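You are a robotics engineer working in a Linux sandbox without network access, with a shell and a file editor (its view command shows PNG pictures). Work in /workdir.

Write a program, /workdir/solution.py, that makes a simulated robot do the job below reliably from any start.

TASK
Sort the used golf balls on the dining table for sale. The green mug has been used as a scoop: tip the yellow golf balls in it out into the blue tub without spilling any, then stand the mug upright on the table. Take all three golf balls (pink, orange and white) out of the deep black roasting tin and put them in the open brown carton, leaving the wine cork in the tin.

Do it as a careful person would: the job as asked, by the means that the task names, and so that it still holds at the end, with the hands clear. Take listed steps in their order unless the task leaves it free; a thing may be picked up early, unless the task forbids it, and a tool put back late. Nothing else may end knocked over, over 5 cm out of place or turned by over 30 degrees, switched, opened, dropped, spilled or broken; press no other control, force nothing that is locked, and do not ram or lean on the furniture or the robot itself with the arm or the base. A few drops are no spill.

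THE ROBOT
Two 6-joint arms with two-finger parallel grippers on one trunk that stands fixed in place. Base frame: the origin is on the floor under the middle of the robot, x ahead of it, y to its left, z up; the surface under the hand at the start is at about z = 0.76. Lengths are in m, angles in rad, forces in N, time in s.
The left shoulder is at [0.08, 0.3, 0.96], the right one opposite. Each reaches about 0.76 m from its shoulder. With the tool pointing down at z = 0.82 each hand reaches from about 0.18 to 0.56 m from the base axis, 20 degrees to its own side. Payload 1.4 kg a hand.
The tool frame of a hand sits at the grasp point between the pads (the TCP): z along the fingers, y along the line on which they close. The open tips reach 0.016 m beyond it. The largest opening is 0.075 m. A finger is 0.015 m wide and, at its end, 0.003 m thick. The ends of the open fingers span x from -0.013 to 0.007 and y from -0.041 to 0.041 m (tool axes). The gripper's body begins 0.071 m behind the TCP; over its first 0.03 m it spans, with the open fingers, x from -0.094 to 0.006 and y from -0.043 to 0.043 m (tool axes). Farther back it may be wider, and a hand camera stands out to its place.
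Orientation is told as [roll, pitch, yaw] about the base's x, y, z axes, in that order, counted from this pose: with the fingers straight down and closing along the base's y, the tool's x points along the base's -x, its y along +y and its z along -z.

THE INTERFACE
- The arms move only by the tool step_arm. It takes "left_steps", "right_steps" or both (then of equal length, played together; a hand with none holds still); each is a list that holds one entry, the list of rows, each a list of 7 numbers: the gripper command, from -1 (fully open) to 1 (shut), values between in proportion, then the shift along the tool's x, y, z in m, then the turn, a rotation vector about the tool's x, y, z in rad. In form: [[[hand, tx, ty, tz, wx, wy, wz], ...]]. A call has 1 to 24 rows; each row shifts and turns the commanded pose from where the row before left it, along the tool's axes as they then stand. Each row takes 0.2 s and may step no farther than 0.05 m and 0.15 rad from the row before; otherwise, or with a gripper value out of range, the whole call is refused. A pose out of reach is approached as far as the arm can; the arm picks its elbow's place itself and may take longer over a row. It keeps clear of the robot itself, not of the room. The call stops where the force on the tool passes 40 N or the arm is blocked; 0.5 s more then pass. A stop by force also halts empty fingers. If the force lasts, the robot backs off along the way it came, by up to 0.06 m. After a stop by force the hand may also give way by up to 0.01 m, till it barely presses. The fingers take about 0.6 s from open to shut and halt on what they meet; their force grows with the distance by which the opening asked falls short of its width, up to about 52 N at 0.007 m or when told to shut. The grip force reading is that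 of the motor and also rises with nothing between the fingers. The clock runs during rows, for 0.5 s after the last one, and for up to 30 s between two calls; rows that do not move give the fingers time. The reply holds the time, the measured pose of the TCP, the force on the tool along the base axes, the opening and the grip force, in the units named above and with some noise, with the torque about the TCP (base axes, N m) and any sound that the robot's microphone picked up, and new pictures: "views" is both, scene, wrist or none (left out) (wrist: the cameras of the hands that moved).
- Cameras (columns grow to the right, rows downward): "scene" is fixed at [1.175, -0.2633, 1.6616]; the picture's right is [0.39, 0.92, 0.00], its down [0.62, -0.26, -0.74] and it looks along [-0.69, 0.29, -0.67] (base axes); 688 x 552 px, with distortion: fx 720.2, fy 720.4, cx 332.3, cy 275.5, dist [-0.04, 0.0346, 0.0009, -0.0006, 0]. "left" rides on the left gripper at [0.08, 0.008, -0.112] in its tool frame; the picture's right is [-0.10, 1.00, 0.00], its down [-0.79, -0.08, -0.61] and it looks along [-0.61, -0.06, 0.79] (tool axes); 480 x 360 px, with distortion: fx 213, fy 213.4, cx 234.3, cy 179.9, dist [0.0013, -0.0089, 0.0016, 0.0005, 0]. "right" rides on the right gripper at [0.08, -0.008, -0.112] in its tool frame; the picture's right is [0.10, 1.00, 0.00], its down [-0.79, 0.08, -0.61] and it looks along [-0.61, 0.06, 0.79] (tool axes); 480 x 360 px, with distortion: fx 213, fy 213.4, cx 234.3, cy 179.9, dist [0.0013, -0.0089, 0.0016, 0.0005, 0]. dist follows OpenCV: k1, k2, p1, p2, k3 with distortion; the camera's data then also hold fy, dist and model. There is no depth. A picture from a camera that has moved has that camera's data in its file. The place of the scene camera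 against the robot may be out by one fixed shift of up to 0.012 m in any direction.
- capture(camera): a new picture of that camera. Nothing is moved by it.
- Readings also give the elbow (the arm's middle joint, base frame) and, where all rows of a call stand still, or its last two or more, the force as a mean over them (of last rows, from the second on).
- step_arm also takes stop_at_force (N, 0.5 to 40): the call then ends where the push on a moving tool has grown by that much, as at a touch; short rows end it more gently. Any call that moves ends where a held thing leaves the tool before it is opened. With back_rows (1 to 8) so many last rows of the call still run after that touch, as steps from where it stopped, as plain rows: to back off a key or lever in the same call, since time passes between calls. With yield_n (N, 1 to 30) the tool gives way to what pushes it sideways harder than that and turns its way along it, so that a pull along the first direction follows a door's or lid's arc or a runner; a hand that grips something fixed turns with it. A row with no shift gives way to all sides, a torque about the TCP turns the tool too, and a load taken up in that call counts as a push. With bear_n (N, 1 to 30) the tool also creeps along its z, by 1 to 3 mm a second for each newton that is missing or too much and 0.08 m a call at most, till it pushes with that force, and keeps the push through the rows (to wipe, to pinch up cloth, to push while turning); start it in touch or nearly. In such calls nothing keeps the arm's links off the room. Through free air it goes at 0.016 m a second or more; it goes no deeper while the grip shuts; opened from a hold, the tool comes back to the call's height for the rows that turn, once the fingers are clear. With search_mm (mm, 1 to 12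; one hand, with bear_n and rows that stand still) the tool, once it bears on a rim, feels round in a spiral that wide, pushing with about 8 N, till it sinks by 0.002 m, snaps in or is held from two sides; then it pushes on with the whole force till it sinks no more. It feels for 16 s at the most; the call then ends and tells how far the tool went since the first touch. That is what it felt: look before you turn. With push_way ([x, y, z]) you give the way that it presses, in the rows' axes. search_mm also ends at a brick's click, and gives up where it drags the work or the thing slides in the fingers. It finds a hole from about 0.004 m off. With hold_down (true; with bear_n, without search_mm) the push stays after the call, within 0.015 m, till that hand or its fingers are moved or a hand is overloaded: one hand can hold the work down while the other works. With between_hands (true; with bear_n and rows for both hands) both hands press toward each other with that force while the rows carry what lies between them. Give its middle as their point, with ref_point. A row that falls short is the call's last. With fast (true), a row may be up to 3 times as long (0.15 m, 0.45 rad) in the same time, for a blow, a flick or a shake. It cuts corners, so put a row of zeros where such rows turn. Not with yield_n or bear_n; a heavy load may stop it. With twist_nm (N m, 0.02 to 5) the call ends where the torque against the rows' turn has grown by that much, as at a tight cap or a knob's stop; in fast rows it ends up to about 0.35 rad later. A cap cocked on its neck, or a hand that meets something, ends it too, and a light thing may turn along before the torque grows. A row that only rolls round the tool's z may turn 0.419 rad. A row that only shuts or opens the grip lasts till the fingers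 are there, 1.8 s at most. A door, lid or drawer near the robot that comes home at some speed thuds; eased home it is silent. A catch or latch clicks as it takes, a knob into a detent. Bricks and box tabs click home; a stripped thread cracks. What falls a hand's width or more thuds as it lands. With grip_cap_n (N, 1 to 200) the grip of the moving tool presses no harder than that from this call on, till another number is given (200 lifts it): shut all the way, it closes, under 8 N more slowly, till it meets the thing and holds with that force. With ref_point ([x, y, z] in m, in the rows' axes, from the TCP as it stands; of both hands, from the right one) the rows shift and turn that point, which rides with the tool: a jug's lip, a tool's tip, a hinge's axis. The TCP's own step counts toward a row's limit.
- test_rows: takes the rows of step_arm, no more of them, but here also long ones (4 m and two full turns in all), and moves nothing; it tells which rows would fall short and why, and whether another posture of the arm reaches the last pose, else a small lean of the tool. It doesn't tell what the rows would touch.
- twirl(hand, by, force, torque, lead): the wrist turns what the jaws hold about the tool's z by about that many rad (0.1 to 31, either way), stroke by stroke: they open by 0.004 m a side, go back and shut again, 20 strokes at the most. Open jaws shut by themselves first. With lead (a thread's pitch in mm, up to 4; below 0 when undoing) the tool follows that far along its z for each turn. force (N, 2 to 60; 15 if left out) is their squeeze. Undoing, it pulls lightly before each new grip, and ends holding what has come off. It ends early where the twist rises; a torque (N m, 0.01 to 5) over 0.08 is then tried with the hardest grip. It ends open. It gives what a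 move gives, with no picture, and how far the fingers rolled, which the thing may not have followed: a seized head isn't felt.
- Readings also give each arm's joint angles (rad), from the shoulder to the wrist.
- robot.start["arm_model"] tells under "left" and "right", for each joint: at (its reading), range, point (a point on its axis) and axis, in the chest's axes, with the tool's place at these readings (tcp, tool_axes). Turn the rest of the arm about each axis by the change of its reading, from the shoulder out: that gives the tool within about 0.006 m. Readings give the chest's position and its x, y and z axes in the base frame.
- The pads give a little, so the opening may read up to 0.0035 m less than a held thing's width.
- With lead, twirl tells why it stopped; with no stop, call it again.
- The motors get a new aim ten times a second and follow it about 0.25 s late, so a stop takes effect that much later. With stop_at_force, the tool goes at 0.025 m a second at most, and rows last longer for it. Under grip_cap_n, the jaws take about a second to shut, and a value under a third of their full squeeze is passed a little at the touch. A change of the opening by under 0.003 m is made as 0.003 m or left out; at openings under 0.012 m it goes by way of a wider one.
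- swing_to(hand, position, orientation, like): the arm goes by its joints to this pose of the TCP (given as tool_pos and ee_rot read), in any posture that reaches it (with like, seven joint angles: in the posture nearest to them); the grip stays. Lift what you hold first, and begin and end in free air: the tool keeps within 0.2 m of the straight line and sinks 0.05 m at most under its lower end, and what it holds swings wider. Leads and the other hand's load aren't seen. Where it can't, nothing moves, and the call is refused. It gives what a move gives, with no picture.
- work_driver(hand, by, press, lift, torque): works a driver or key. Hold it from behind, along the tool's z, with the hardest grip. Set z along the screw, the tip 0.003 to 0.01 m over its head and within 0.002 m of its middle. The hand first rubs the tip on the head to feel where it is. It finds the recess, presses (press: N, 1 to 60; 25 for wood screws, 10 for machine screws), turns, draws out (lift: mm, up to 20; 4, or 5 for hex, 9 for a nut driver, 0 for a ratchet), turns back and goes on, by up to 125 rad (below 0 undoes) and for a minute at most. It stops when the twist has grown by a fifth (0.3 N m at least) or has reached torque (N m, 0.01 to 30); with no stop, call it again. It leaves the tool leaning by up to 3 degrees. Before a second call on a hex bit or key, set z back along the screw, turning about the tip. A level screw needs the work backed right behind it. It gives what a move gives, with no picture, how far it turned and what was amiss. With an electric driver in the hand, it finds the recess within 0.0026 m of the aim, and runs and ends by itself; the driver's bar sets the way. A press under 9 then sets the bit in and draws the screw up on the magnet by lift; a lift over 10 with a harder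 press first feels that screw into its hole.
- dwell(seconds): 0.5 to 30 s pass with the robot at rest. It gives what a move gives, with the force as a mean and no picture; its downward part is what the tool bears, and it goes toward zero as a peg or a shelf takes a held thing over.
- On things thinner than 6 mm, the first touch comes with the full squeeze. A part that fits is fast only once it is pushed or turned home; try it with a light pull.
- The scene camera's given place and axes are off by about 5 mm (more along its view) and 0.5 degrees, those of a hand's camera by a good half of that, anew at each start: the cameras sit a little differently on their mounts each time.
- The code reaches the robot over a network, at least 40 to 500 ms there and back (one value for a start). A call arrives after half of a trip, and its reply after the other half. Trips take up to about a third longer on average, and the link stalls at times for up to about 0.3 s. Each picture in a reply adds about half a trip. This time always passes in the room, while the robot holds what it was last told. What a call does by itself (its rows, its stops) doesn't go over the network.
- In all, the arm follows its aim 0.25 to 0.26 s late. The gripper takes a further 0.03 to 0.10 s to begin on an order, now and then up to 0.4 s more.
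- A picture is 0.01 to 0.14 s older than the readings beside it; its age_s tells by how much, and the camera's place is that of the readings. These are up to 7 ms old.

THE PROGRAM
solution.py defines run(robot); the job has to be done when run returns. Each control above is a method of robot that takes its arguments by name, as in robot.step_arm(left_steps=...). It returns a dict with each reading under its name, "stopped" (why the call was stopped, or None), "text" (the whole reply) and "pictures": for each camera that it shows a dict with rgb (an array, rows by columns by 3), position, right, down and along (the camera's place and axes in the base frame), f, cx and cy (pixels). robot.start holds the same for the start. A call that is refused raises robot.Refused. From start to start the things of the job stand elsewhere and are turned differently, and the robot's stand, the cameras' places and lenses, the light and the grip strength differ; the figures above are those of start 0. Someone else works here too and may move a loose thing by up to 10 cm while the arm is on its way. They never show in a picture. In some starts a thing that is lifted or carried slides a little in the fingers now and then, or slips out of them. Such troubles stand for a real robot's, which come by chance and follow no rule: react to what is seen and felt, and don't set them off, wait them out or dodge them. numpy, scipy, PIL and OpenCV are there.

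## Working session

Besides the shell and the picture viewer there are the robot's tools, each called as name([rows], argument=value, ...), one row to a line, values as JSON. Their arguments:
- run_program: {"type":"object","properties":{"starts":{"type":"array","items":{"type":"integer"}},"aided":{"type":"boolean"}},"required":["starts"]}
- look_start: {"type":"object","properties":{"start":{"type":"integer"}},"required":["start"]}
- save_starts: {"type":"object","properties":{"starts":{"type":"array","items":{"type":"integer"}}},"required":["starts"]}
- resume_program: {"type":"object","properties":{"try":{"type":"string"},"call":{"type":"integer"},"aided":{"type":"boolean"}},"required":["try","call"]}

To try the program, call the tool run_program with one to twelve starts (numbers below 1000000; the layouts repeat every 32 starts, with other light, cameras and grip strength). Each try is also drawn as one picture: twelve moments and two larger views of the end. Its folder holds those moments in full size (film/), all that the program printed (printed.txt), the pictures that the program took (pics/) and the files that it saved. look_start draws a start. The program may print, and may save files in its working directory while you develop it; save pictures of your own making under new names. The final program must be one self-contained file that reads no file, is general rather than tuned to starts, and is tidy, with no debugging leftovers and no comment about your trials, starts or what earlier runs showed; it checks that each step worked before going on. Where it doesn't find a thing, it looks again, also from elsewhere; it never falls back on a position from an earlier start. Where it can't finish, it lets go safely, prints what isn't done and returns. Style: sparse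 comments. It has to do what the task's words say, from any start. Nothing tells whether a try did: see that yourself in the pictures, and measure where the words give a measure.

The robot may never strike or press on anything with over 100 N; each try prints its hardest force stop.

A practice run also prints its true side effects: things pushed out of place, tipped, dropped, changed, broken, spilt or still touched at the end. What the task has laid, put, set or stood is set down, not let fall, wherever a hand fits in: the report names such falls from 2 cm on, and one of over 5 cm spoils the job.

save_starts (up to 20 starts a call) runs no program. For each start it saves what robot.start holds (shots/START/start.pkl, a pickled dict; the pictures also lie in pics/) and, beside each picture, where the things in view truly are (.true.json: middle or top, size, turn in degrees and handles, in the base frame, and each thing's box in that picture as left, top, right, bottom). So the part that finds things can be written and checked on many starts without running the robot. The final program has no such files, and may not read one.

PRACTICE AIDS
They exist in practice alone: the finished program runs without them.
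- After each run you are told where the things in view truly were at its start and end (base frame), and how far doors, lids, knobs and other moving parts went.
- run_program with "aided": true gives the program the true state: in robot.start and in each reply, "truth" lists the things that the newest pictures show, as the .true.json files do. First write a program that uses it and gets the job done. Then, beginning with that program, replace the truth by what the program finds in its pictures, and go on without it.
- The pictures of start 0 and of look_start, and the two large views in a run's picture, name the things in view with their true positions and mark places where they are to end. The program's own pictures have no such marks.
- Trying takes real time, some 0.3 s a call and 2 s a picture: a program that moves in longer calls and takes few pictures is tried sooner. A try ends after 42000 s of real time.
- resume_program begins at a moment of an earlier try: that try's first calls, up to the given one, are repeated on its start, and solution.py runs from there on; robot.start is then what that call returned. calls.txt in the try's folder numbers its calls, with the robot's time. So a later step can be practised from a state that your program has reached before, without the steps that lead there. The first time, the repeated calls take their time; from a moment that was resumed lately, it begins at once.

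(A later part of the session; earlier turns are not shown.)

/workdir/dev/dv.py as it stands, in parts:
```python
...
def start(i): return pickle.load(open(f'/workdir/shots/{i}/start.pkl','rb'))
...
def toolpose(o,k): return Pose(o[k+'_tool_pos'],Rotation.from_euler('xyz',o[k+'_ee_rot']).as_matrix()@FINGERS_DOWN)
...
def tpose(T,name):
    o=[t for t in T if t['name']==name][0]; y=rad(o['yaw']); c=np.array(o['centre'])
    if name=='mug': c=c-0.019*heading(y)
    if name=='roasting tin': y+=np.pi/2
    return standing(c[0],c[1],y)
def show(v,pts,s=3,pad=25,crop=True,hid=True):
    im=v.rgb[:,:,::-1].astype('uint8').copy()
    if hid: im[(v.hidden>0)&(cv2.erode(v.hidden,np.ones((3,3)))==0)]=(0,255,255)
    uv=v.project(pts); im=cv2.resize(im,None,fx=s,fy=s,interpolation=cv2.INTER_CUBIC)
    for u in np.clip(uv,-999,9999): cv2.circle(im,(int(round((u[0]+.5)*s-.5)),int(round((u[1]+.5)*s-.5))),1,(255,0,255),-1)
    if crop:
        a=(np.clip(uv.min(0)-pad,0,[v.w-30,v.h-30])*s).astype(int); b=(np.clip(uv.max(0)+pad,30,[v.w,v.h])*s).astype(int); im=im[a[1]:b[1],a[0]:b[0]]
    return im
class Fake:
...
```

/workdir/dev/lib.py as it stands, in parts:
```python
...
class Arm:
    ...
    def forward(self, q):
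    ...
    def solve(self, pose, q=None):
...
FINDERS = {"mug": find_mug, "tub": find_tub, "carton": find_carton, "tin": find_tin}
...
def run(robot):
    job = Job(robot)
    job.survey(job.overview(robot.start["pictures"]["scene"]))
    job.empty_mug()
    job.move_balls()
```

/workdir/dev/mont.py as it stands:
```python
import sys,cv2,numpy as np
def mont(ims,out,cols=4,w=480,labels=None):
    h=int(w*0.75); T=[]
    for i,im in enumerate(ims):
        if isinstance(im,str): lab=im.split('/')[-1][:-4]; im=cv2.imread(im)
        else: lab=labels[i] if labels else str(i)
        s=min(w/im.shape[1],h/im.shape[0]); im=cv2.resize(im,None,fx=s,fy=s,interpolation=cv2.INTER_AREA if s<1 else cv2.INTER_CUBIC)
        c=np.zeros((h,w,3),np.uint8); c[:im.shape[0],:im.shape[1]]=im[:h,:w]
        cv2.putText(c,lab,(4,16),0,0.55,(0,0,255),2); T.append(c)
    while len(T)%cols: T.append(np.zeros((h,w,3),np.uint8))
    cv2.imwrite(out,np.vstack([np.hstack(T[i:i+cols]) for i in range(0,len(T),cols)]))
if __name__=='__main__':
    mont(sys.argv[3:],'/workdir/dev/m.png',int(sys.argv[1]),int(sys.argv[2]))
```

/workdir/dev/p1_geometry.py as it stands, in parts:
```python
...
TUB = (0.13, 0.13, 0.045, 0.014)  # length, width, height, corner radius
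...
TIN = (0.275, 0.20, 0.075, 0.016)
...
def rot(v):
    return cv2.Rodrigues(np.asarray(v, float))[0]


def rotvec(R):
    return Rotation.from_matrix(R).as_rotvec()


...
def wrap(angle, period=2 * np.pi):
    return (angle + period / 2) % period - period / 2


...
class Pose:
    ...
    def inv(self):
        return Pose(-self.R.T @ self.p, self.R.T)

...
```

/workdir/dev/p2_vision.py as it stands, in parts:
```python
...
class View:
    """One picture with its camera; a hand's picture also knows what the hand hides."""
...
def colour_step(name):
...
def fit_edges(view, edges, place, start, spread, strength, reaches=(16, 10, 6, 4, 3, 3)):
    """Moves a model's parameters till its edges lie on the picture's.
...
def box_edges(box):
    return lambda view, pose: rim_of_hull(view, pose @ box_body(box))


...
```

View /workdir/dev/m.png

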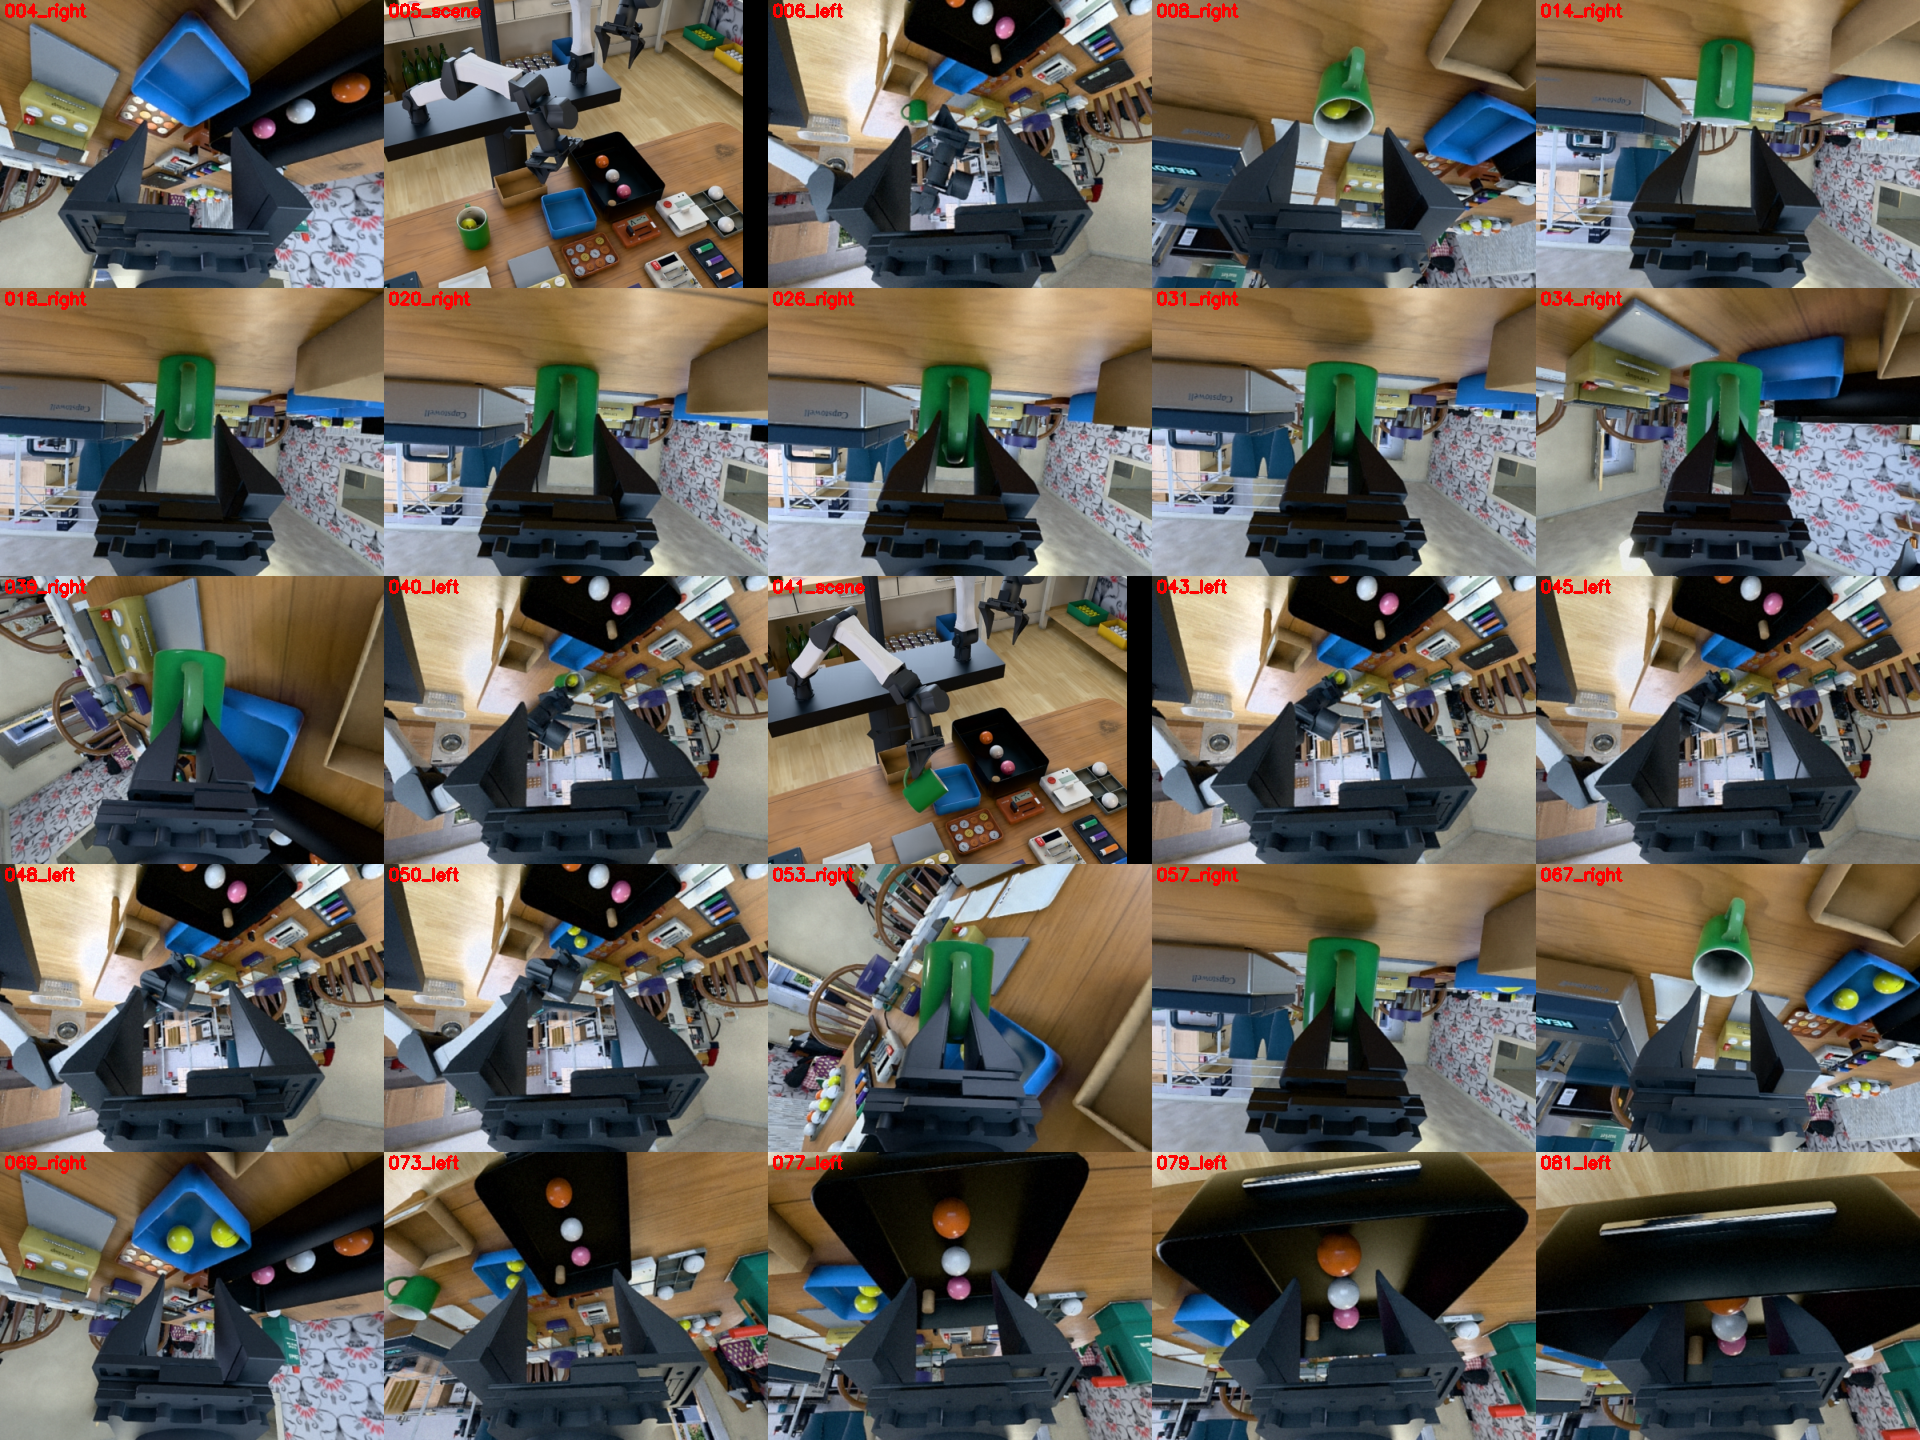

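```bash
cd /workdir/dev; cat > tl.py <<'E'
# timeline of truth: prints when things change
from dv import *
for d in sys.argv[1:]:
    log=pickle.load(open(f'/workdir/runs/{d}/log.pkl','rb')); last={}
    print('##',d)
    for i,(n,kw,o) in enumerate(log):
        if 'refused' in o: print(i,'REFUSED',o['refused']); continue
        out=[]
        if o.get('stopped'): out.append('STOP '+o['stopped'])
        if o.get('heard'): out.append('HEARD '+str(o['heard']))
        if o.get('pictures') and 'truth' in o:
            balls=[]
            for t in o['truth']:
                if 'centre' not in t: continue
                if t['name'] in('mug','clean-ball tub','sale carton','roasting tin','wine cork'):
                    v=np.r_[np.array(t['centre'])*1e3,t['yaw'],t['tilt']]
                    if t['name'] in last and np.abs(v-last[t['name']]).max()>1.5: out.append(f"{t['name'].split()[-1]} {v.astype(int)} z{t['foot_top_z'][0]}")
                    if t['name'] not in last or np.abs(v-last[t['name']]).max()>1.5: last[t['name']]=v
                elif 'golf' in t['name'] and t['centre'][0]<.68:
                    p=np.array(t['centre'])*1e3; known=last.setdefault('balls',[])
                    if all(np.abs(p-k).max()>2 for k in known):
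                        known.append(p)
                        if i: out.append(f'ball {p.astype(int)}')
        if out: print(i,list(o.get('pictures') or []),' | '.join(out))
E
python3 tl.py 007_start0 007_start7; cat > rp.py <<'E'
# offline replay of a logged run with instrumented finders
from dv import *
class Done(BaseException): pass
class Replay:
    class Refused(Exception): pass
    def __init__(s,log): s.log=log; s.i=0; s.start=log[0][2]; s.truth=s.start.get('truth')
    def __getattr__(s,n):
        def call(**kw):
            s.i+=1
            if s.i>=len(s.log): raise Done
            m,k,o=s.log[s.i]
            if m!=n or k.get('camera')!=kw.get('camera') or set(k)!=set(kw): print('diverged at',s.i,m,n); raise Done
            if 'refused' in o: raise s.Refused(o['refused'])
            if o.get('pictures') and 'truth' in o: s.truth=o['truth']
            return o
        return call
def load(d): return pickle.load(open(f'/workdir/runs/{d}/log.pkl','rb'))
def views(log):
    st={}
    for i,(n,kw,o) in enumerate(log):
        if 'left_tool_pos' in o: st=o
        for k,p in (o.get('pictures') or {}).items():
            yield i,k,(View(p) if k=='scene' else View(p,toolpose(st,k),st[k+'_grip_width'])),o.get('truth')
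NAMES={'mug':'mug','tub':'clean-ball tub','carton':'sale carton','tin':'roasting tin'}
def terr(r,name,s):
    try: m=tpose(r.truth,NAMES[name]); return f"err {((s.pose.p-m.p)*1e3).round(0)} {np.degrees(wrap(s.pose.yaw-m.yaw,np.pi/2)):.1f}"
    except Exception: return f'at {s.pose.p.round(3)}'
def sight(r,name,s): return 'NONE' if s is None else f"{terr(r,name,s)} met {s.met:.2f} seen {s.seen:.2f} lean {np.degrees(rotvec(s.back))[:2].round(1)}"
if __name__=='__main__':
  orig={k:getattr(lib,k) for k in dir(lib)}; F=dict(lib.FINDERS)
  for d in sys.argv[1:]:
    print('##',d); r=Replay(load(d)); depth=[0]
    def wrapf(f,show):
        def g(*a,**k):
            depth[0]+=1
            try: o=f(*a,**k)
            finally: depth[0]-=1
            if depth[0]==0: print(r.i,show(o,*a,**k))
            return o
        return g
    for name in F:
        lib.FINDERS[name]=wrapf(F[name],lambda o,*a,name=name,**k:f'{name} {sight(r,name,o)}'); setattr(lib,'find_'+name,lib.FINDERS[name])
    lib.fit_standing=wrapf(orig['fit_standing'],lambda o,v,e,*a,**k:'fit '+sight(r,{'mug_edges':'mug','carton_edges':'carton'}.get(e.__name__,'tub'),o))
    def berr(p):
        T=[np.array(t['centre']) for t in r.truth or [] if 'golf' in t['name']]
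        return ((p-min(T,key=lambda c:np.linalg.norm(c-p)))*1e3).round(0) if T else p.round(3)
    lib.find_balls=wrapf(orig['find_balls'],lambda o,v,c,*a,**k:f'{c} {[berr(p) for p in o]}'+(f' in tool {((v.tool.inv()@o[0])*1e3).round(1)}' if o and v.tool is not None else ''))
    lib.mug_in_hand=wrapf(orig['mug_in_hand'],lambda o,v,g:f'in hand met {o[1]:.2f} '+(f'd {((o[0].p-g.p)*1e3).round(1)} {np.degrees(rotvec(o[0].R@g.R.T)).round(1)}' if o[0] else ''))
    lib.plan_ball=wrapf(orig['plan_ball'],lambda o,*a,**k:f'plan {o[0].p.round(3)} yaw {np.degrees(wrap(o[0].yaw+np.pi)):.0f} lean {np.degrees(np.arccos(min(-o[0].R[2,2],1))):.0f} room {o[1]:.3f}' if o[0] else 'no plan')
    try: lib.run(r)
    except Done: pass
    except lib.Trouble as e: print('Trouble',e)
E
python3 rp.py 007_start0 007_start7
```

```text
## 007_start0
26 ['right'] mug [ 521 -235  831  179    4] z0.78 | ball [ 541 -223  811] | ball [ 537 -248  845]
28 ['right'] mug [ 593 -105  853 -132   10] z0.796 | ball [595 -84 831] | ball [617 -98 864]
32 ['right'] mug [ 584  -70  862 -154   64] z0.781 | ball [598 -75 832] | ball [594 -37 850]
36 ['left'] mug [ 581  -66  861 -161   75] z0.784 | ball [592 -35 843]
38 ['left'] mug [ 581  -63  865 -167   83] z0.793
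40 ['left'] mug [ 582  -56  865 -168   88] z0.797 | ball [591 -25 841]
42 ['left'] mug [ 582  -48  872 -174   96] z0.802 | tub [572  32 782 173   0] z0.76 | ball [593  26 785] | ball [535  68 785]
44 ['right'] mug [579 -25 873 175 116] z0.794
47 ['right'] mug [ 515 -235  824  180    6] z0.771
54 ['right'] mug [ 522 -233  807  180    0] z0.76
## 007_start7
25 ['right'] mug [ 525 -205  834  176    1] z0.785 | ball [ 546 -194  815] | ball [ 539 -219  848]
28 ['right'] mug [ 635  -45  859 -115    9] z0.802 | ball [632 -24 837] | ball [654 -35 872]
32 ['right'] mug [ 614  -13  862 -134   65] z0.781 | ball [627 -14 832] | ball [611  21 849]
36 ['left'] mug [ 611  -11  858 -142   76] z0.781 | ball [627 -17 830] | ball [610  21 839]
38 ['left'] mug [ 608   -6  858 -149   84] z0.786 | ball [608  23 836]
40 ['left'] mug [ 609    1  860 -155   92] z0.792 | tub [574  59 782  -1   0] z0.76 | ball [609  72 786] | ball [537  72 785]
42 ['left'] mug [ 610   10  871 -162  100] z0.797 | ball [615  74 785] | ball [543  19 785]
44 ['right'] mug [ 598   29  861 -175  120] z0.779 | ball [612  81 785]
48 ['right'] mug [ 522 -209  828  175    1] z0.779 | tub [572  64 782   1   0] z0.76 | ball [603  93 785] | ball [542  23 785]
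55 ['right'] mug [ 523 -208  807  175    0] z0.76
## 007_start0
0 mug err [-11.  -3.  -0.] 0.0 met 0.92 seen 1.00 lean [-0.  0.]
0 tub err [-9. -0.  1.] 0.6 met 1.00 seen 1.00 lean [0. 0.]
0 carton err [-10.  -1.  -0.] 0.3 met 0.90 seen 1.00 lean [ 0. -0.]
0 tin err [-6.  2.  1.] 0.5 met 0.77 seen 0.92 lean [0. 0.]
3 tub err [0. 9. 7.] 1.4 met 0.95 seen 1.00 lean [ 2.1 -1. ]
4 tub err [-9.  0.  1.] 0.5 met 1.00 seen 1.00 lean [0. 0.]
7 mug err [ 2.  6. -2.] 0.2 met 0.92 seen 1.00 lean [ 0.5 -2.9]
12 fit err [4. 6. 8.] 0.3 met 0.93 seen 0.96 lean [ 0.8 -1.6]
15 fit err [-5.  8.  7.] 0.3 met 0.84 seen 0.69 lean [ 0.6 -3.8]
17 fit err [-4.  5.  6.] 0.4 met 0.87 seen 0.58 lean [ 0.9 -5.6]
22 fit err [-3.  5.  5.] 0.4 met 0.91 seen 0.57 lean [ 0.1 -7.3]
26 in hand met 0.92 d [ 6.9  1.3 -1.7] [-0.4  4.9 -0.5]
28 in hand met 0.98 d [ 7.5  1.  -1.2] [-0.2  5.8 -1. ]
32 in hand met 1.00 d [ 7.2  0.9 -1.3] [-0.4  5.1 -0.6]
44 in hand met 0.98 d [1.3 2.9 2.3] [-1.1  1.1 -0. ]
47 in hand met 0.87 d [7.1 2.6 0.2] [-0.8  5.7 -0.5]
54 mug err [ 1.  4. -2.] -0.1 met 0.91 seen 1.00 lean [ 0.5 -2.8]
56 tub err [0. 8. 7.] 1.1 met 0.93 seen 1.00 lean [ 2.  -1.2]
59 tin err [ 5. -2. -1.] 0.7 met 0.92 seen 0.68 lean [0.6 0.9]
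59 orange [array([-3., -2.,  8.])] in tool [ 45.6 -14.8 205.8]
59 white [array([-7., -0., 11.]), array([-89., -85.,  10.])] in tool [-17.4  -0.5 220.3]
59 pink [array([-11.,   1.,  13.])] in tool [-80.3  13.4 236.5]
59 plan [0.419 0.213 0.795] yaw 2 lean 20 room 0.030
62 orange [array([-4., -2.,  2.])] in tool [31.8 -1.2 94.4]
64 orange [array([-3., -2., -0.])] in tool [10.4  1.3 44.9]
66 orange []
Trouble the orange ball is not where it was
## 007_start7
0 mug err [-7. -5. -0.] -1.2 met 0.84 seen 0.93 lean [0. 0.]
0 tub err [-5. -5. -0.] 0.3 met 0.93 seen 1.00 lean [-0. -0.]
0 carton err [-5. -5. -0.] -0.2 met 0.98 seen 1.00 lean [-0. -0.]
0 tin err [-3. -5. -1.] -1.6 met 0.97 seen 0.83 lean [-0. -0.]
3 tub err [ 1. 41.  6.] -3.8 met 0.87 seen 1.00 lean [ 0.  -3.9]
5 tub err [-2. 30.  5.] -2.8 met 0.93 seen 0.90 lean [ 2.2 -3.3]
6 tub err [-4. -5. -0.] 0.1 met 0.89 seen 0.81 lean [-0. -0.]
9 mug err [ 5.  2. -3.] -4.4 met 0.90 seen 1.00 lean [ 2.8 -4.1]
11 fit err [ 1.  5. 12.] -4.3 met 1.00 seen 0.91 lean [ 4.7 -3.9]
16 fit err [-5.  5. 13.] -4.3 met 0.88 seen 0.69 lean [ 4.9 -6.4]
18 fit err [-4.  3. 12.] -4.2 met 0.94 seen 0.56 lean [ 5.2 -8.9]
21 fit err [-0.  5. 13.] -3.2 met 0.87 seen 0.54 lean [ 4.5 -9.2]
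25 in hand met 0.96 d [-1.9 -0.3 -0.5] [-0.   3.   0.1]
28 in hand met 0.98 d [-1.6 -0.4  1.1] [-0.   3.5  0.4]
32 in hand met 0.98 d [-1.7 -0.3  1.7] [-0.1  3.6  0.4]
44 in hand met 0.98 d [-3.1 -0.2  2.7] [-0.   2.1  0.2]
48 in hand met 0.95 d [-2.7 -0.1  0.5] [0.  2.2 0.8]
55 mug err [ 4.  4. -3.] -3.6 met 0.88 seen 1.00 lean [ 2.6 -3.8]
57 tub err [-1. 32.  6.] -4.1 met 0.88 seen 1.00 lean [ 1.5 -3.1]
60 tin err [ 1. -1. -3.] -1.6 met 1.00 seen 0.60 lean [0.4 1.4]
60 orange [array([-4.,  0.,  3.])] in tool [ 56.8  -1.2 208.5]
60 white [array([-7., -1.,  5.])] in tool [ -7.8   4.8 225.3]
60 pink [array([-9., -2.,  6.])] in tool [-72.7  10.8 244.4]
60 plan [0.429 0.248 0.791] yaw -8 lean 20 room 0.025
64 orange [array([-4.,  2., -1.])] in tool [31.9  1.5 91.6]
66 orange [array([-1.,  4., -3.])] in tool [ 9.3  1.5 43.7]
68 orange []
Trouble the orange ball is not where it was
```

```bash
cd /workdir/dev; cat > pnp.py <<'E'
from rp import *
def allfit(v,T,use=('mug','tub','carton','tin','balls')):
    P={n:tpose(T,NAMES[n]) for n in NAMES if any(t['name']==NAMES[n] and t['tilt']<1 and t['foot_top_z'][0]<.7615 for t in T)}
    balls=[np.array(t['centre']) for t in T if 'golf' in t['name'] and abs(t['centre'][2]-.785)<.0012 and t['centre'][0]<.66]
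    parts=[]
    def edges(view,W):
        parts.clear(); out=[]
        def add(f,st,pose):
            if ((pose.p-view.eye)@view.axes[2])<.06: return
            p,n=f(view,pose); out.append((p,n)); parts.append((len(p),st))
        for n,f,st in(('mug',mug_edges,colour_step('green')),('tub',box_edges(TUB),colour_step('blue')),('carton',carton_edges,card_step),('tin',box_edges(TIN),dark_step)):
            if n in P and n in use: add(f,st,W@P[n])
        if 'balls' in use:
            for b in balls: add(ball_edges,any_step,Pose(W@b,np.eye(3)))
        return np.vstack([o[0] for o in out]),np.vstack([o[1] for o in out])
    def strength(view,lines):
        k=0;o=[]
        for n,st in parts: o.append(st(view,lines[k:k+n])); k+=n
        return np.vstack(o)
    c=v.tool.p
    def place(x): R=rot(x[3:]); return Pose(c+x[:3]-R@c,R)
    best=None
    for r0 in ([0,0,0],[.04,0,0],[-.04,0,0],[0,.04,0],[0,-.04,0],[0,0,.05],[0,0,-.05],[-.05,.05,-.05]):
        x,met,seen=fit_edges(v,edges,place,[0,0,0,*r0],[.015,.015,.015,.08,.08,.08],strength,(30,22,16,12,8,5,3,3))
        if best is None or met>best[1]: best=(x,met,seen)
    x,met,seen=best
    return place(x),met,edges(v,place(x))[0],list(P)
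if __name__=='__main__':
  for d in sys.argv[1:]:
    log=load(d); print('##',d); ims=[];lab=[]
    A={k:Arm(Fake(log[0][2]),k) for k in('left','right')}
    for i,k,v,T in views(log):
        if k=='scene': continue
        try: W,met,pts,names=allfit(v,T)
        except Exception as e: continue
        tt=W.inv()@v.tool; a=A[k]; q=a.solve(v.tool); q2=a.solve(tt,q)
        print(i,k[0],f'met {met:.2f}','true-read',((tt.p-v.tool.p)*1e3).round(0),np.degrees(rotvec(W.R.T)).round(1),'dq',None if q2 is None or q is None else np.degrees(q2-q).round(1),'q',np.degrees(q).round(0) if q is not None else '',len(names))
        if k=='right': ims.append(show(v,pts,2,crop=False,hid=False)); lab.append(str(i))
    mont(ims[1:10],'m.png',3,640,lab[1:10])
E
python3 pnp.py 007_start0 007_start7
```

```text
## 007_start0
0 r met 0.77 true-read [ 2. -6.  1.] [ 0.2  2.8 -0.8] dq [-1.1  3.  -4.3  4.1 -0.2 -0.3] q [-0. 27. 93. 60. 90. -0.] 4
0 l met 0.69 true-read [-1.  2.  0.] [-0.1 -1.  -0.6] dq [-0.2 -1.1  1.4 -1.3 -0.2 -0.8] q [-0. 27. 93. 60. 90. -0.] 4
3 r met 0.94 true-read [ 1. -8. -6.] [-2.2  1.7 -1. ] dq [-0.4  5.2 -9.2  6.7  1.1  0.2] q [33. 57. 34. 64. 90. -0.] 3
5 l met 0.85 true-read [-0. -0. -2.] [-0.2 -1.6 -0.7] dq [-0.3 -1.4  2.1 -1.8 -0.8 -1. ] q [ -7.  -6.  85.  79.  61. -51.] 3
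7 r met 0.81 true-read [ 0. -5. -2.] [-0.3  2.6 -1.1] dq [-0.7  3.  -4.4  4.   0.1  0.5] q [ 8. 35. 70. 61. 90. -0.] 3
12 r met 0.66 true-read [-4. -5. -8.] [-0.2  1.7 -0.9] dq [-0.6  0.7  0.1  1.   0.1  0.4] q [ 15.   1. 143. -18. 102.   8.] 4
15 r met 0.51 true-read [ 4. -8. -6.] [ 1.1  4.4 -0.1] dq [-2.7  1.1 -3.9  6.8 -3.3  0.2] q [ 14.  11. 146. -32. 101.   8.] 3
17 r met 0.59 true-read [ 2. -6. -6.] [1.3 4.4 0.1] dq [-2.2  0.3 -3.4  7.3 -3.2  0.6] q [ 14.  19. 145. -42. 101.   8.] 3
22 r met 0.62 true-read [-0. -5. -8.] [ 0.6  2.4 -0. ] dq [-1.3  0.7 -1.2  2.7 -1.7  0.3] q [ 13.  23. 143. -47. 100.   7.] 3
26 r met 0.57 true-read [ -8. -14.  -2.] [-0.2  4.2  0.6] dq [-2.8 -2.6 -0.7  7.3 -3.2 -1.3] q [ 12.  17. 142. -41. 101.   6.] 2
28 r met 0.73 true-read [ 4. -9. -8.] [-0.8  3.8 -0.5] dq [-1.1  2.5 -4.6  6.2 -0.3 -0.5] q [ 11.  34.  99.  -2.  59. -25.] 2
32 r met 0.92 true-read [  5. -12.  -7.] [-0.2  2.4 -0.7] dq [-1.7  1.2 -1.9  2.7 -1.5 -0. ] q [ 36.  41.  82.  20. 117. -46.] 2
33 l met 0.82 true-read [ 0.  1. -4.] [-0.6 -1.6 -0.9] dq [-0.9 -1.3  2.5 -1.9 -1.4 -1.7] q [ -7.  -6.  85.  79.  61. -51.] 2
36 l met 0.82 true-read [ 0.  2. -5.] [-0.7 -1.7 -1. ] dq [-1.2 -1.4  2.9 -2.2 -1.6 -1.9] q [ -7.  -6.  85.  79.  61. -51.] 2
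38 l met 0.80 true-read [ 0.  2. -4.] [-0.7 -1.7 -1. ] dq [-1.2 -1.3  2.8 -2.  -1.7 -2. ] q [ -7.  -6.  85.  79.  61. -51.] 2
40 l met 0.80 true-read [ 0.  3. -5.] [-0.8 -1.8 -1. ] dq [-1.4 -1.5  3.1 -2.2 -1.8 -2.1] q [ -7.  -6.  85.  79.  61. -51.] 2
42 l met 0.78 true-read [ 1.  1. -3.] [-0.5 -1.5 -0.9] dq [-0.8 -1.   2.2 -1.8 -1.3 -1.6] q [ -7.  -6.  85.  79.  61. -51.] 2
44 r met 0.90 true-read [13. -1. 10.] [-3.  -0.4 -0. ] dq [-1.1  0.7 -0.7 -6.2  1.2 -8.6] q [ 49.  67.  60.  18. 164. -75.] 2
47 r met 0.47 true-read [-20. -11.   1.] [-0.7  4.2 -2.1] dq [-0.5 -4.7  1.2  8.   1.2  1.1] q [ 13.  17. 142. -39. 101.   7.] 2
54 r met 0.82 true-read [ 1. -4. -3.] [-0.3  2.6 -0.9] dq [-0.5  3.5 -5.3  4.5  0.   0.4] q [ 9. 38. 64. 64. 91.  0.] 3
56 r met 0.86 true-read [ 0. -8. -8.] [-1.9  1.7 -0.9] dq [-0.5  1.6 -1.8  2.7  0.8 -0. ] q [34. 39. 70. 37. 91.  0.] 3
59 l met 0.87 true-read [ 1. -1.  2.] [ 0.3 -0.6 -0.5] dq [ 0.3 -0.2 -0.1 -0.2  0.4 -0.3] q [11. 15. 81. 68. 90. -0.] 4
62 l met 0.80 true-read [0. 1. 1.] [ 0.5 -0.7 -0.5] dq [ 0.1 -0.5  0.6 -0.7  0.5 -0.6] q [ 14.  16. 108.  37.  95.  15.] 4
64 l met 0.64 true-read [2. 2. 1.] [ 0.1 -0.5 -0.5] dq [-0.3 -0.2  0.2 -0.6 -0.  -0.8] q [ 15.  21. 115.  25.  95.  15.] 4
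66 l met 0.42 true-read [-6.  1.  1.] [ 0.7 -1.1 -0.9] dq [ 0.6 -1.8  2.7 -1.9  0.8 -0.6] q [ 14.  27. 118.  16.  96.  15.] 4
## 007_start7
0 r met 0.69 true-read [ 0. -4.  7.] [-1.2  3.7  3.9] dq [ 0.4  3.1 -5.5  6.1  1.3 -3.5] q [-0. 27. 93. 59. 90. -0.] 4
0 l met 0.67 true-read [-2. -4.  1.] [ 1.1 -2.   1.1] dq [ 1.  -2.4  2.9 -2.5  1.2  2.1] q [ 0. 27. 93. 60. 90. -0.] 4
3 r met 0.53 true-read [ 17. -17.  17.] [-7.7 12.1 -0.4] dq None q [34. 41. 68. 36. 90. -0.] 3
5 r met 0.69 true-read [  1. -18.  -4.] [-7.1  2.6  1.3] dq [ -0.5   6.8 -13.8  13.2   2.5  -3.7] q [37. 50. 51. 44. 90. -0.] 3
7 l met 0.86 true-read [-5.  0. -4.] [ 0.4 -1.   0.7] dq [-0.4 -2.4  3.1 -2.   0.1  0.5] q [-21.  -9.  98.  75.  51. -66.] 3
9 r met 0.74 true-read [-2. -4. -1.] [-2.9  3.4  3.3] dq [ 0.4  3.9 -6.6  6.5  1.5 -3.3] q [11. 38. 64. 63. 90. -0.] 4
11 r met 0.56 true-read [9. 1. 9.] [-3.1 14.3 -4.2] dq [ -0.6   7.2 -20.8  29.9   0.6   4.8] q [ 23.   5. 137. -14. 112.  17.] 4
16 r met 0.50 true-read [20. 12. -6.] [ -1.7  14.4 -12.6] dq [  2.2   8.6 -24.3  35.8   7.9  14.6] q [ 22.  12. 144. -32. 111.  19.] 4
18 r met 0.67 true-read [  1.  -5. -15.] [-4.4  4.7  1.4] dq [-0.5  2.1 -3.4  6.1 -0.2 -3.2] q [ 21.  20. 143. -43. 110.  17.] 3
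21 r met 0.50 true-read [  1.  -7. -13.] [-2.   9.6  0.9] dq [-1.9 -0.3 -6.8 16.7 -3.  -0.6] q [ 19.  25. 142. -49. 108.  16.] 3
25 r met 0.00 true-read [0. 0. 0.] [0. 0. 0.] dq [0. 0. 0. 0. 0. 0.] q [ 19.  19. 141. -43. 108.  17.] 2
28 r met 0.57 true-read [ -2. -19. -28.] [ 3.1  1.4 -2.1] dq [-2.5  0.5  7.  -8.6 -2.7  2.6] q [ 14.  50.  68.  18.  51. -35.] 2
32 r met 0.65 true-read [  9. -14. -16.] [-3.8  5.4  2.1] dq [-2.2  4.6 -7.7  8.8 -2.7 -3.5] q [ 36.  46.  72.  19. 107. -58.] 2
33 l met 0.84 true-read [-5.  2. -4.] [ 0.2 -1.   0.6] dq [-0.8 -2.   2.8 -1.6 -0.2 -0.2] q [-21.  -9.  98.  75.  51. -66.] 2
36 l met 0.82 true-read [-5.  2. -5.] [ 0.1 -1.1  0.6] dq [-1.  -2.1  3.2 -1.8 -0.4 -0.4] q [-21.  -9.  98.  75.  51. -66.] 2
38 l met 0.81 true-read [-5.  2. -5.] [ 0.1 -1.1  0.6] dq [-1.  -2.1  3.2 -1.8 -0.5 -0.4] q [-21.  -9.  98.  75.  51. -66.] 2
40 l met 0.77 true-read [-6.  1. -4.] [ 0.2 -1.1  0.7] dq [-0.9 -2.4  3.2 -1.9 -0.3 -0.1] q [-21.  -9.  98.  75.  51. -66.] 2
42 l met 0.76 true-read [-4.  1. -4.] [ 0.3 -0.8  0.6] dq [-0.5 -1.9  2.5 -1.7  0.1  0.2] q [-21.  -9.  98.  75.  51. -66.] 2
44 r met 0.74 true-read [ 12. -20.  -7.] [4.8 0.8 0.1] dq [-2.5 -2.   3.6 -1.1 -4.1  4.1] q [  51.   65.   72.  -16.  154. -101.] 2
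48 r met 0.43 true-read [-25.  22.  -9.] [-6.2  5.2 -7.7] dq [ 9.4  0.2 -4.9 15.4 16.2  7.4] q [ 19.  19. 141. -42. 109.  16.] 2
55 r met 0.75 true-read [-3. -5.  0.] [-3.1  3.7  3.2] dq [ 0.4  4.9 -8.5  7.8  1.6 -3.3] q [12. 41. 57. 68. 91.  0.] 4
57 r met 0.73 true-read [  1. -15. -10.] [-5.6  1.2  1.9] dq [-0.4  2.8 -4.2  5.6  1.9 -4. ] q [37. 48. 56. 42. 91.  0.] 3
60 l met 0.90 true-read [-0. -4.  3.] [ 0.6 -1.8  1.5] dq [ 1.  -1.5  1.5 -1.6  1.5  2.2] q [ 8. 18. 78. 69. 90. -0.] 4
64 l met 0.79 true-read [-1. -4.  3.] [ 0.4 -1.9  1.7] dq [ 1.1 -1.8  1.9 -1.9  1.7  2.3] q [  8.  17. 108.  34.  90.  -0.] 4
66 l met 0.63 true-read [-2. -5.  3.] [ 0.3 -1.7  1.4] dq [ 1.1 -1.7  2.  -1.9  1.4  2.2] q [  8.  22. 115.  23.  90.  -0.] 4
68 l met 0.46 true-read [-2. -5.  3.] [ 0.2 -1.8  1.1] dq [ 1.  -1.7  2.3 -2.3  1.2  1.8] q [  8.  28. 117.  15.  90.  -0.] 4
```

View /workdir/dev/m.png

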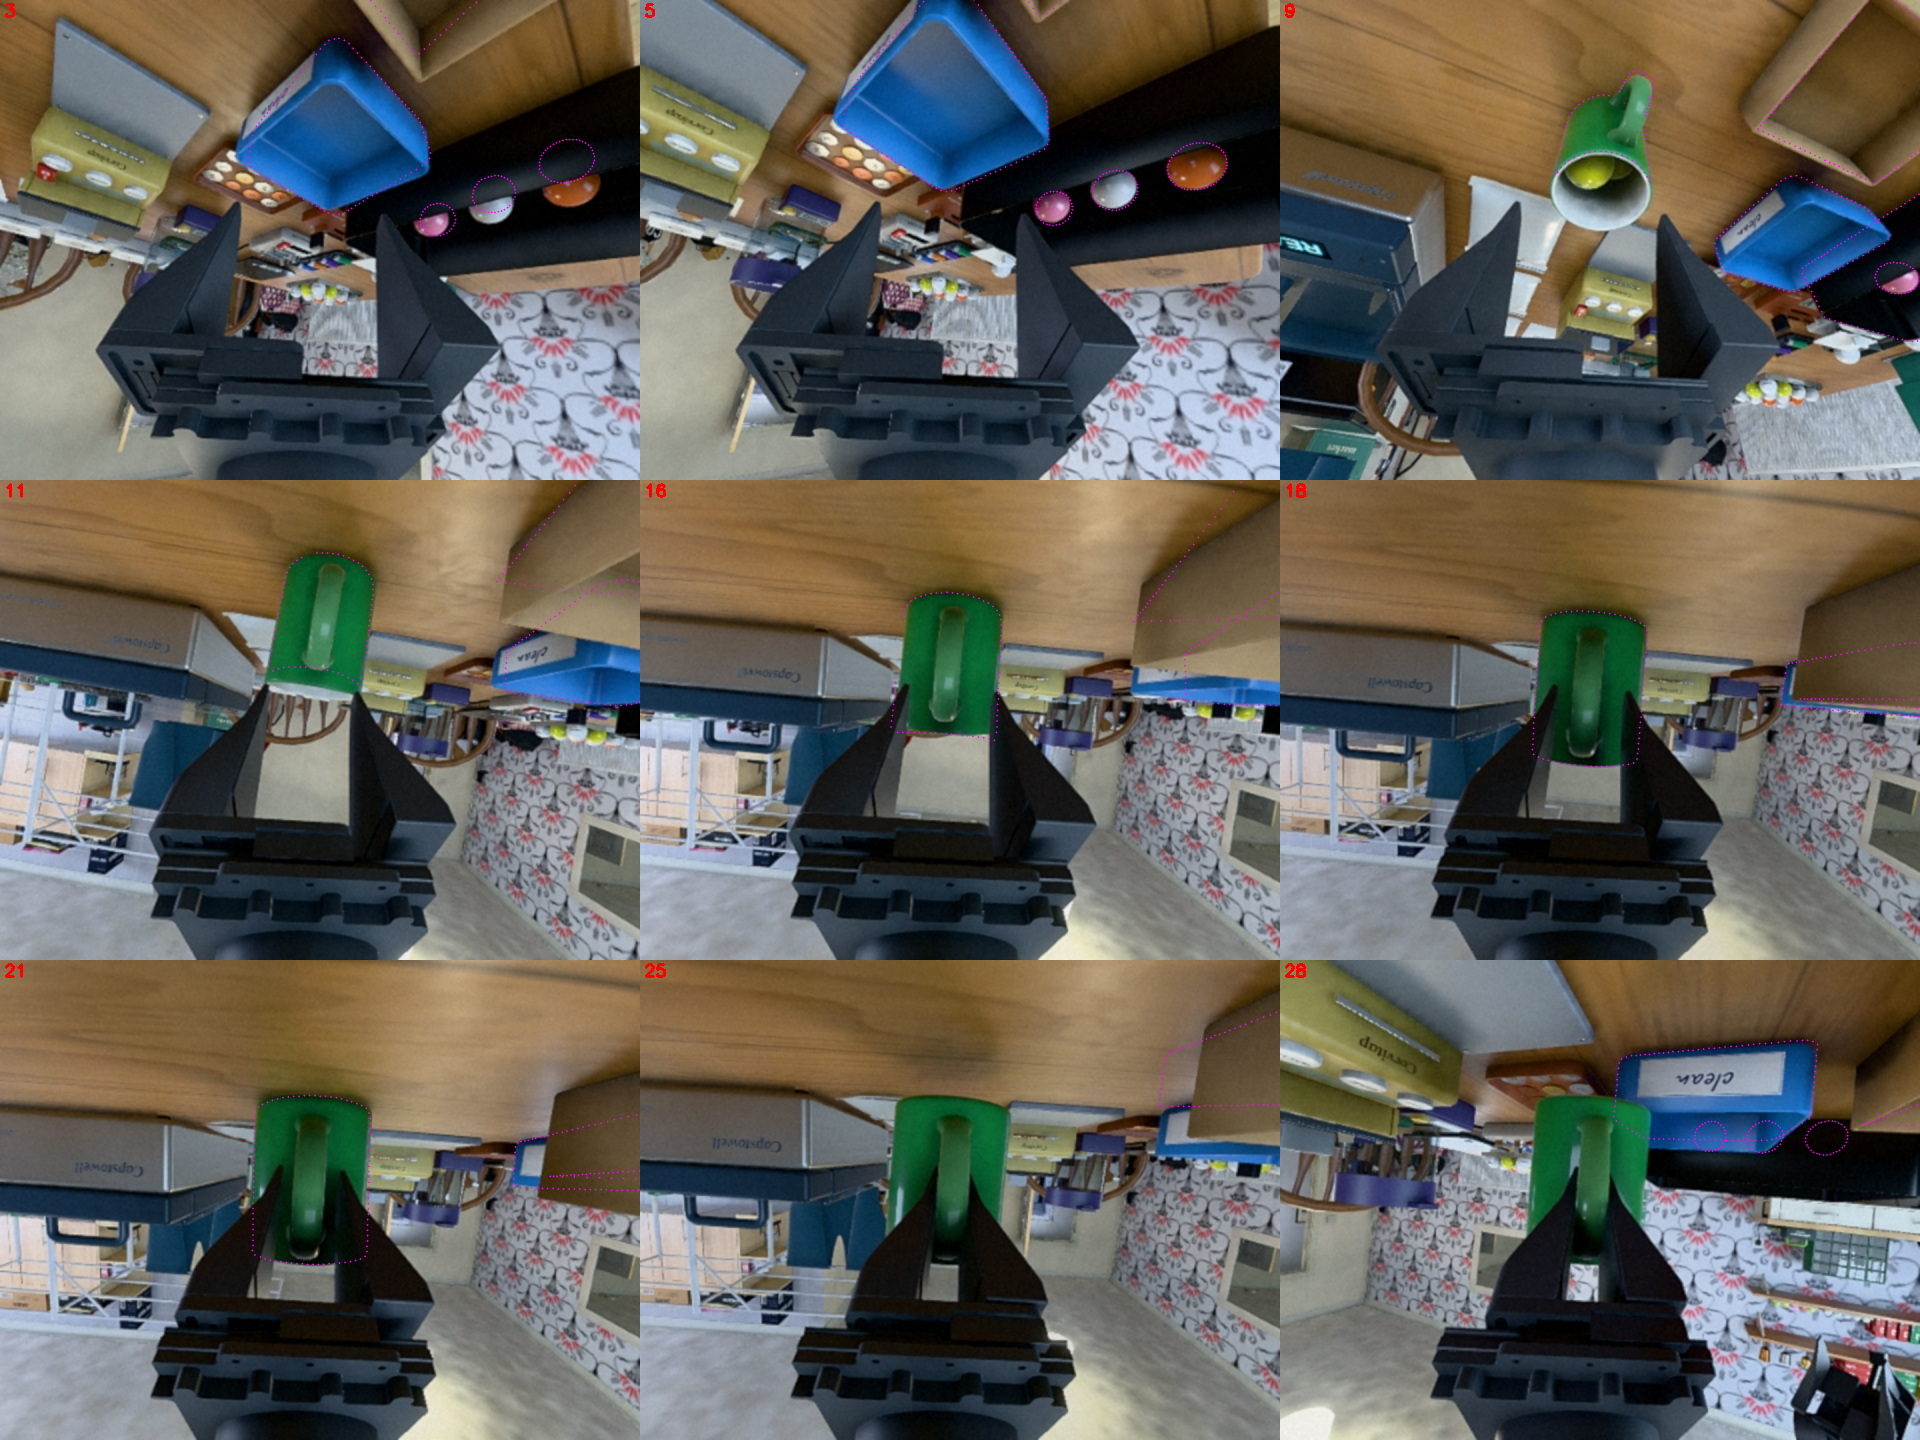

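```bash
cd /workdir/dev; cat > t8.py <<'E'
from pnp import *
from scipy.optimize import least_squares
for d,k,use in(('007_start0','right',(0,3,7,12,28,32,54,56)),('007_start7','right',(0,5,9,18,32,55,57)),('007_start0','left',(0,5,59,62,64)),('007_start7','left',(0,7,60,64,66))):
    log=load(d); a=Arm(Fake(log[0][2]),k); D=[]
    for i,kk,v,T in views(log):
        if kk==k and i in use:
            W,met,pts,names=allfit(v,T); D.append((i,a.solve(v.tool),v.tool,W.inv()@v.tool))
    def res(x,D):
        o=[]
        for i,q,t,tt in D:
            p=a.forward(q+x[:6])[0]@Pose(x[6:9],rot(x[9:12])); o.append(np.r_[(tt.p-p.p)*1e3,np.degrees(rotvec(tt.R@p.R.T))])
        return np.array(o)
    wt=np.array([.5,.5,.5,2,2,2])
    for name,pri in(('joints+mount',np.r_[[.1]*6,[.003]*3,[.005]*3]),('tool only',np.r_[[.0001]*6,[.01]*3,[.1]*3])):
        x=least_squares(lambda x:np.r_[(res(x,D)*wt).ravel(),x/pri],np.zeros(12),loss='soft_l1',x_scale=pri).x
        print(d,k,name,'dq',np.degrees(x[:6]).round(1),'mount',(x[6:9]*1e3).round(1),np.degrees(x[9:]).round(1))
        print('   ',' '.join(f'{i}:{r[:3].round().astype(int)}/{np.linalg.norm(r[3:]):.1f}' for (i,*_),r in zip(D,res(x,D))))
E
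python3 t8.py
```

```text
007_start0 right joints+mount dq [-0.7  2.2 -2.4  2.5  0.1  0.2] mount [-1.1 -0.9 -3.1] [-0.1  0.1  0. ]
    0:[ 2 -1  1]/0.4 3:[1 1 1]/1.0 7:[1 2 0]/0.3 12:[-6  0 -4]/0.7 28:[ 1 -1  0]/1.3 32:[ 3 -6  0]/1.2 54:[2 3 0]/0.2 56:[-2  0 -1]/0.7
007_start0 right tool only dq [-0.  0.  0.  0.  0. -0.] mount [ 5.9 -5.8  2.5] [0.2 2.3 0.9]
    0:[ 8 -1  4]/0.6 3:[ 1 -1 -1]/1.1 7:[5 1 1]/0.4 12:[-2  1 -2]/1.0 28:[ 0 -4 -2]/1.9 32:[ 0 -4 -8]/2.6 54:[5 3 1]/0.3 56:[ 0 -1 -2]/1.0
007_start7 right joints+mount dq [-1.1  3.9 -4.7  5.   0.7 -4.6] mount [-0.8  5.2 -7.7] [ 0.2  0.  -0. ]
    0:[0 3 0]/0.8 5:[ 2 -3  6]/2.4 9:[1 6 0]/0.5 18:[-3  0 -3]/1.9 32:[10 -1 -3]/3.8 55:[1 5 2]/0.4 57:[ 1 -1  0]/0.6
007_start7 right tool only dq [-0.  0. -0.  0. -0. -0.] mount [ 5.6 -5.6  2.1] [ 1.4  4.1 -3.8]
    0:[6 2 9]/0.4 5:[  1 -11   1]/2.6 9:[1 3 3]/0.2 18:[ 2  0 -9]/0.9 32:[  4  -8 -18]/7.5 55:[1 2 4]/0.2 57:[ 0 -9 -5]/0.7
007_start0 left joints+mount dq [-0.3 -0.7  0.7 -0.7 -0.2 -0.9] mount [-0.4 -0.9  1.1] [-0.1 -0.1  0. ]
    0:[-1  1  0]/0.2 5:[ 0  0 -2]/0.7 59:[ 1 -2  1]/0.3 62:[0 0 0]/0.4 64:[1 1 0]/0.2
007_start0 left tool only dq [-0. -0. -0. -0. -0. -0.] mount [-0.5  0.8 -0.2] [-0.1 -0.7  0.7]
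    0:[-1  1  0]/0.4 5:[-1  0 -2]/0.8 59:[ 0 -1  1]/0.3 62:[0 0 0]/0.2 64:[1 1 0]/0.4
007_start7 left joints+mount dq [ 0.5 -1.5  1.7 -1.9  1.1  1.6] mount [ 1.6 -2.7 -0.6] [-0.1 -0.1  0. ]
    0:[-1  0  0]/0.2 7:[-1  1 -1]/0.7 60:[1 0 1]/0.2 64:[1 0 1]/0.3 66:[ 0 -1  0]/0.2
007_start7 left tool only dq [-0. -0. -0. -0.  0.  0.] mount [ 0.7 -4.2 -2.4] [-1.1 -1.6 -1.1]
    0:[-2  0 -1]/0.4 7:[-1  1 -5]/1.8 60:[2 0 1]/0.1 64:[1 0 1]/0.3 66:[ 0 -1  1]/0.2
```

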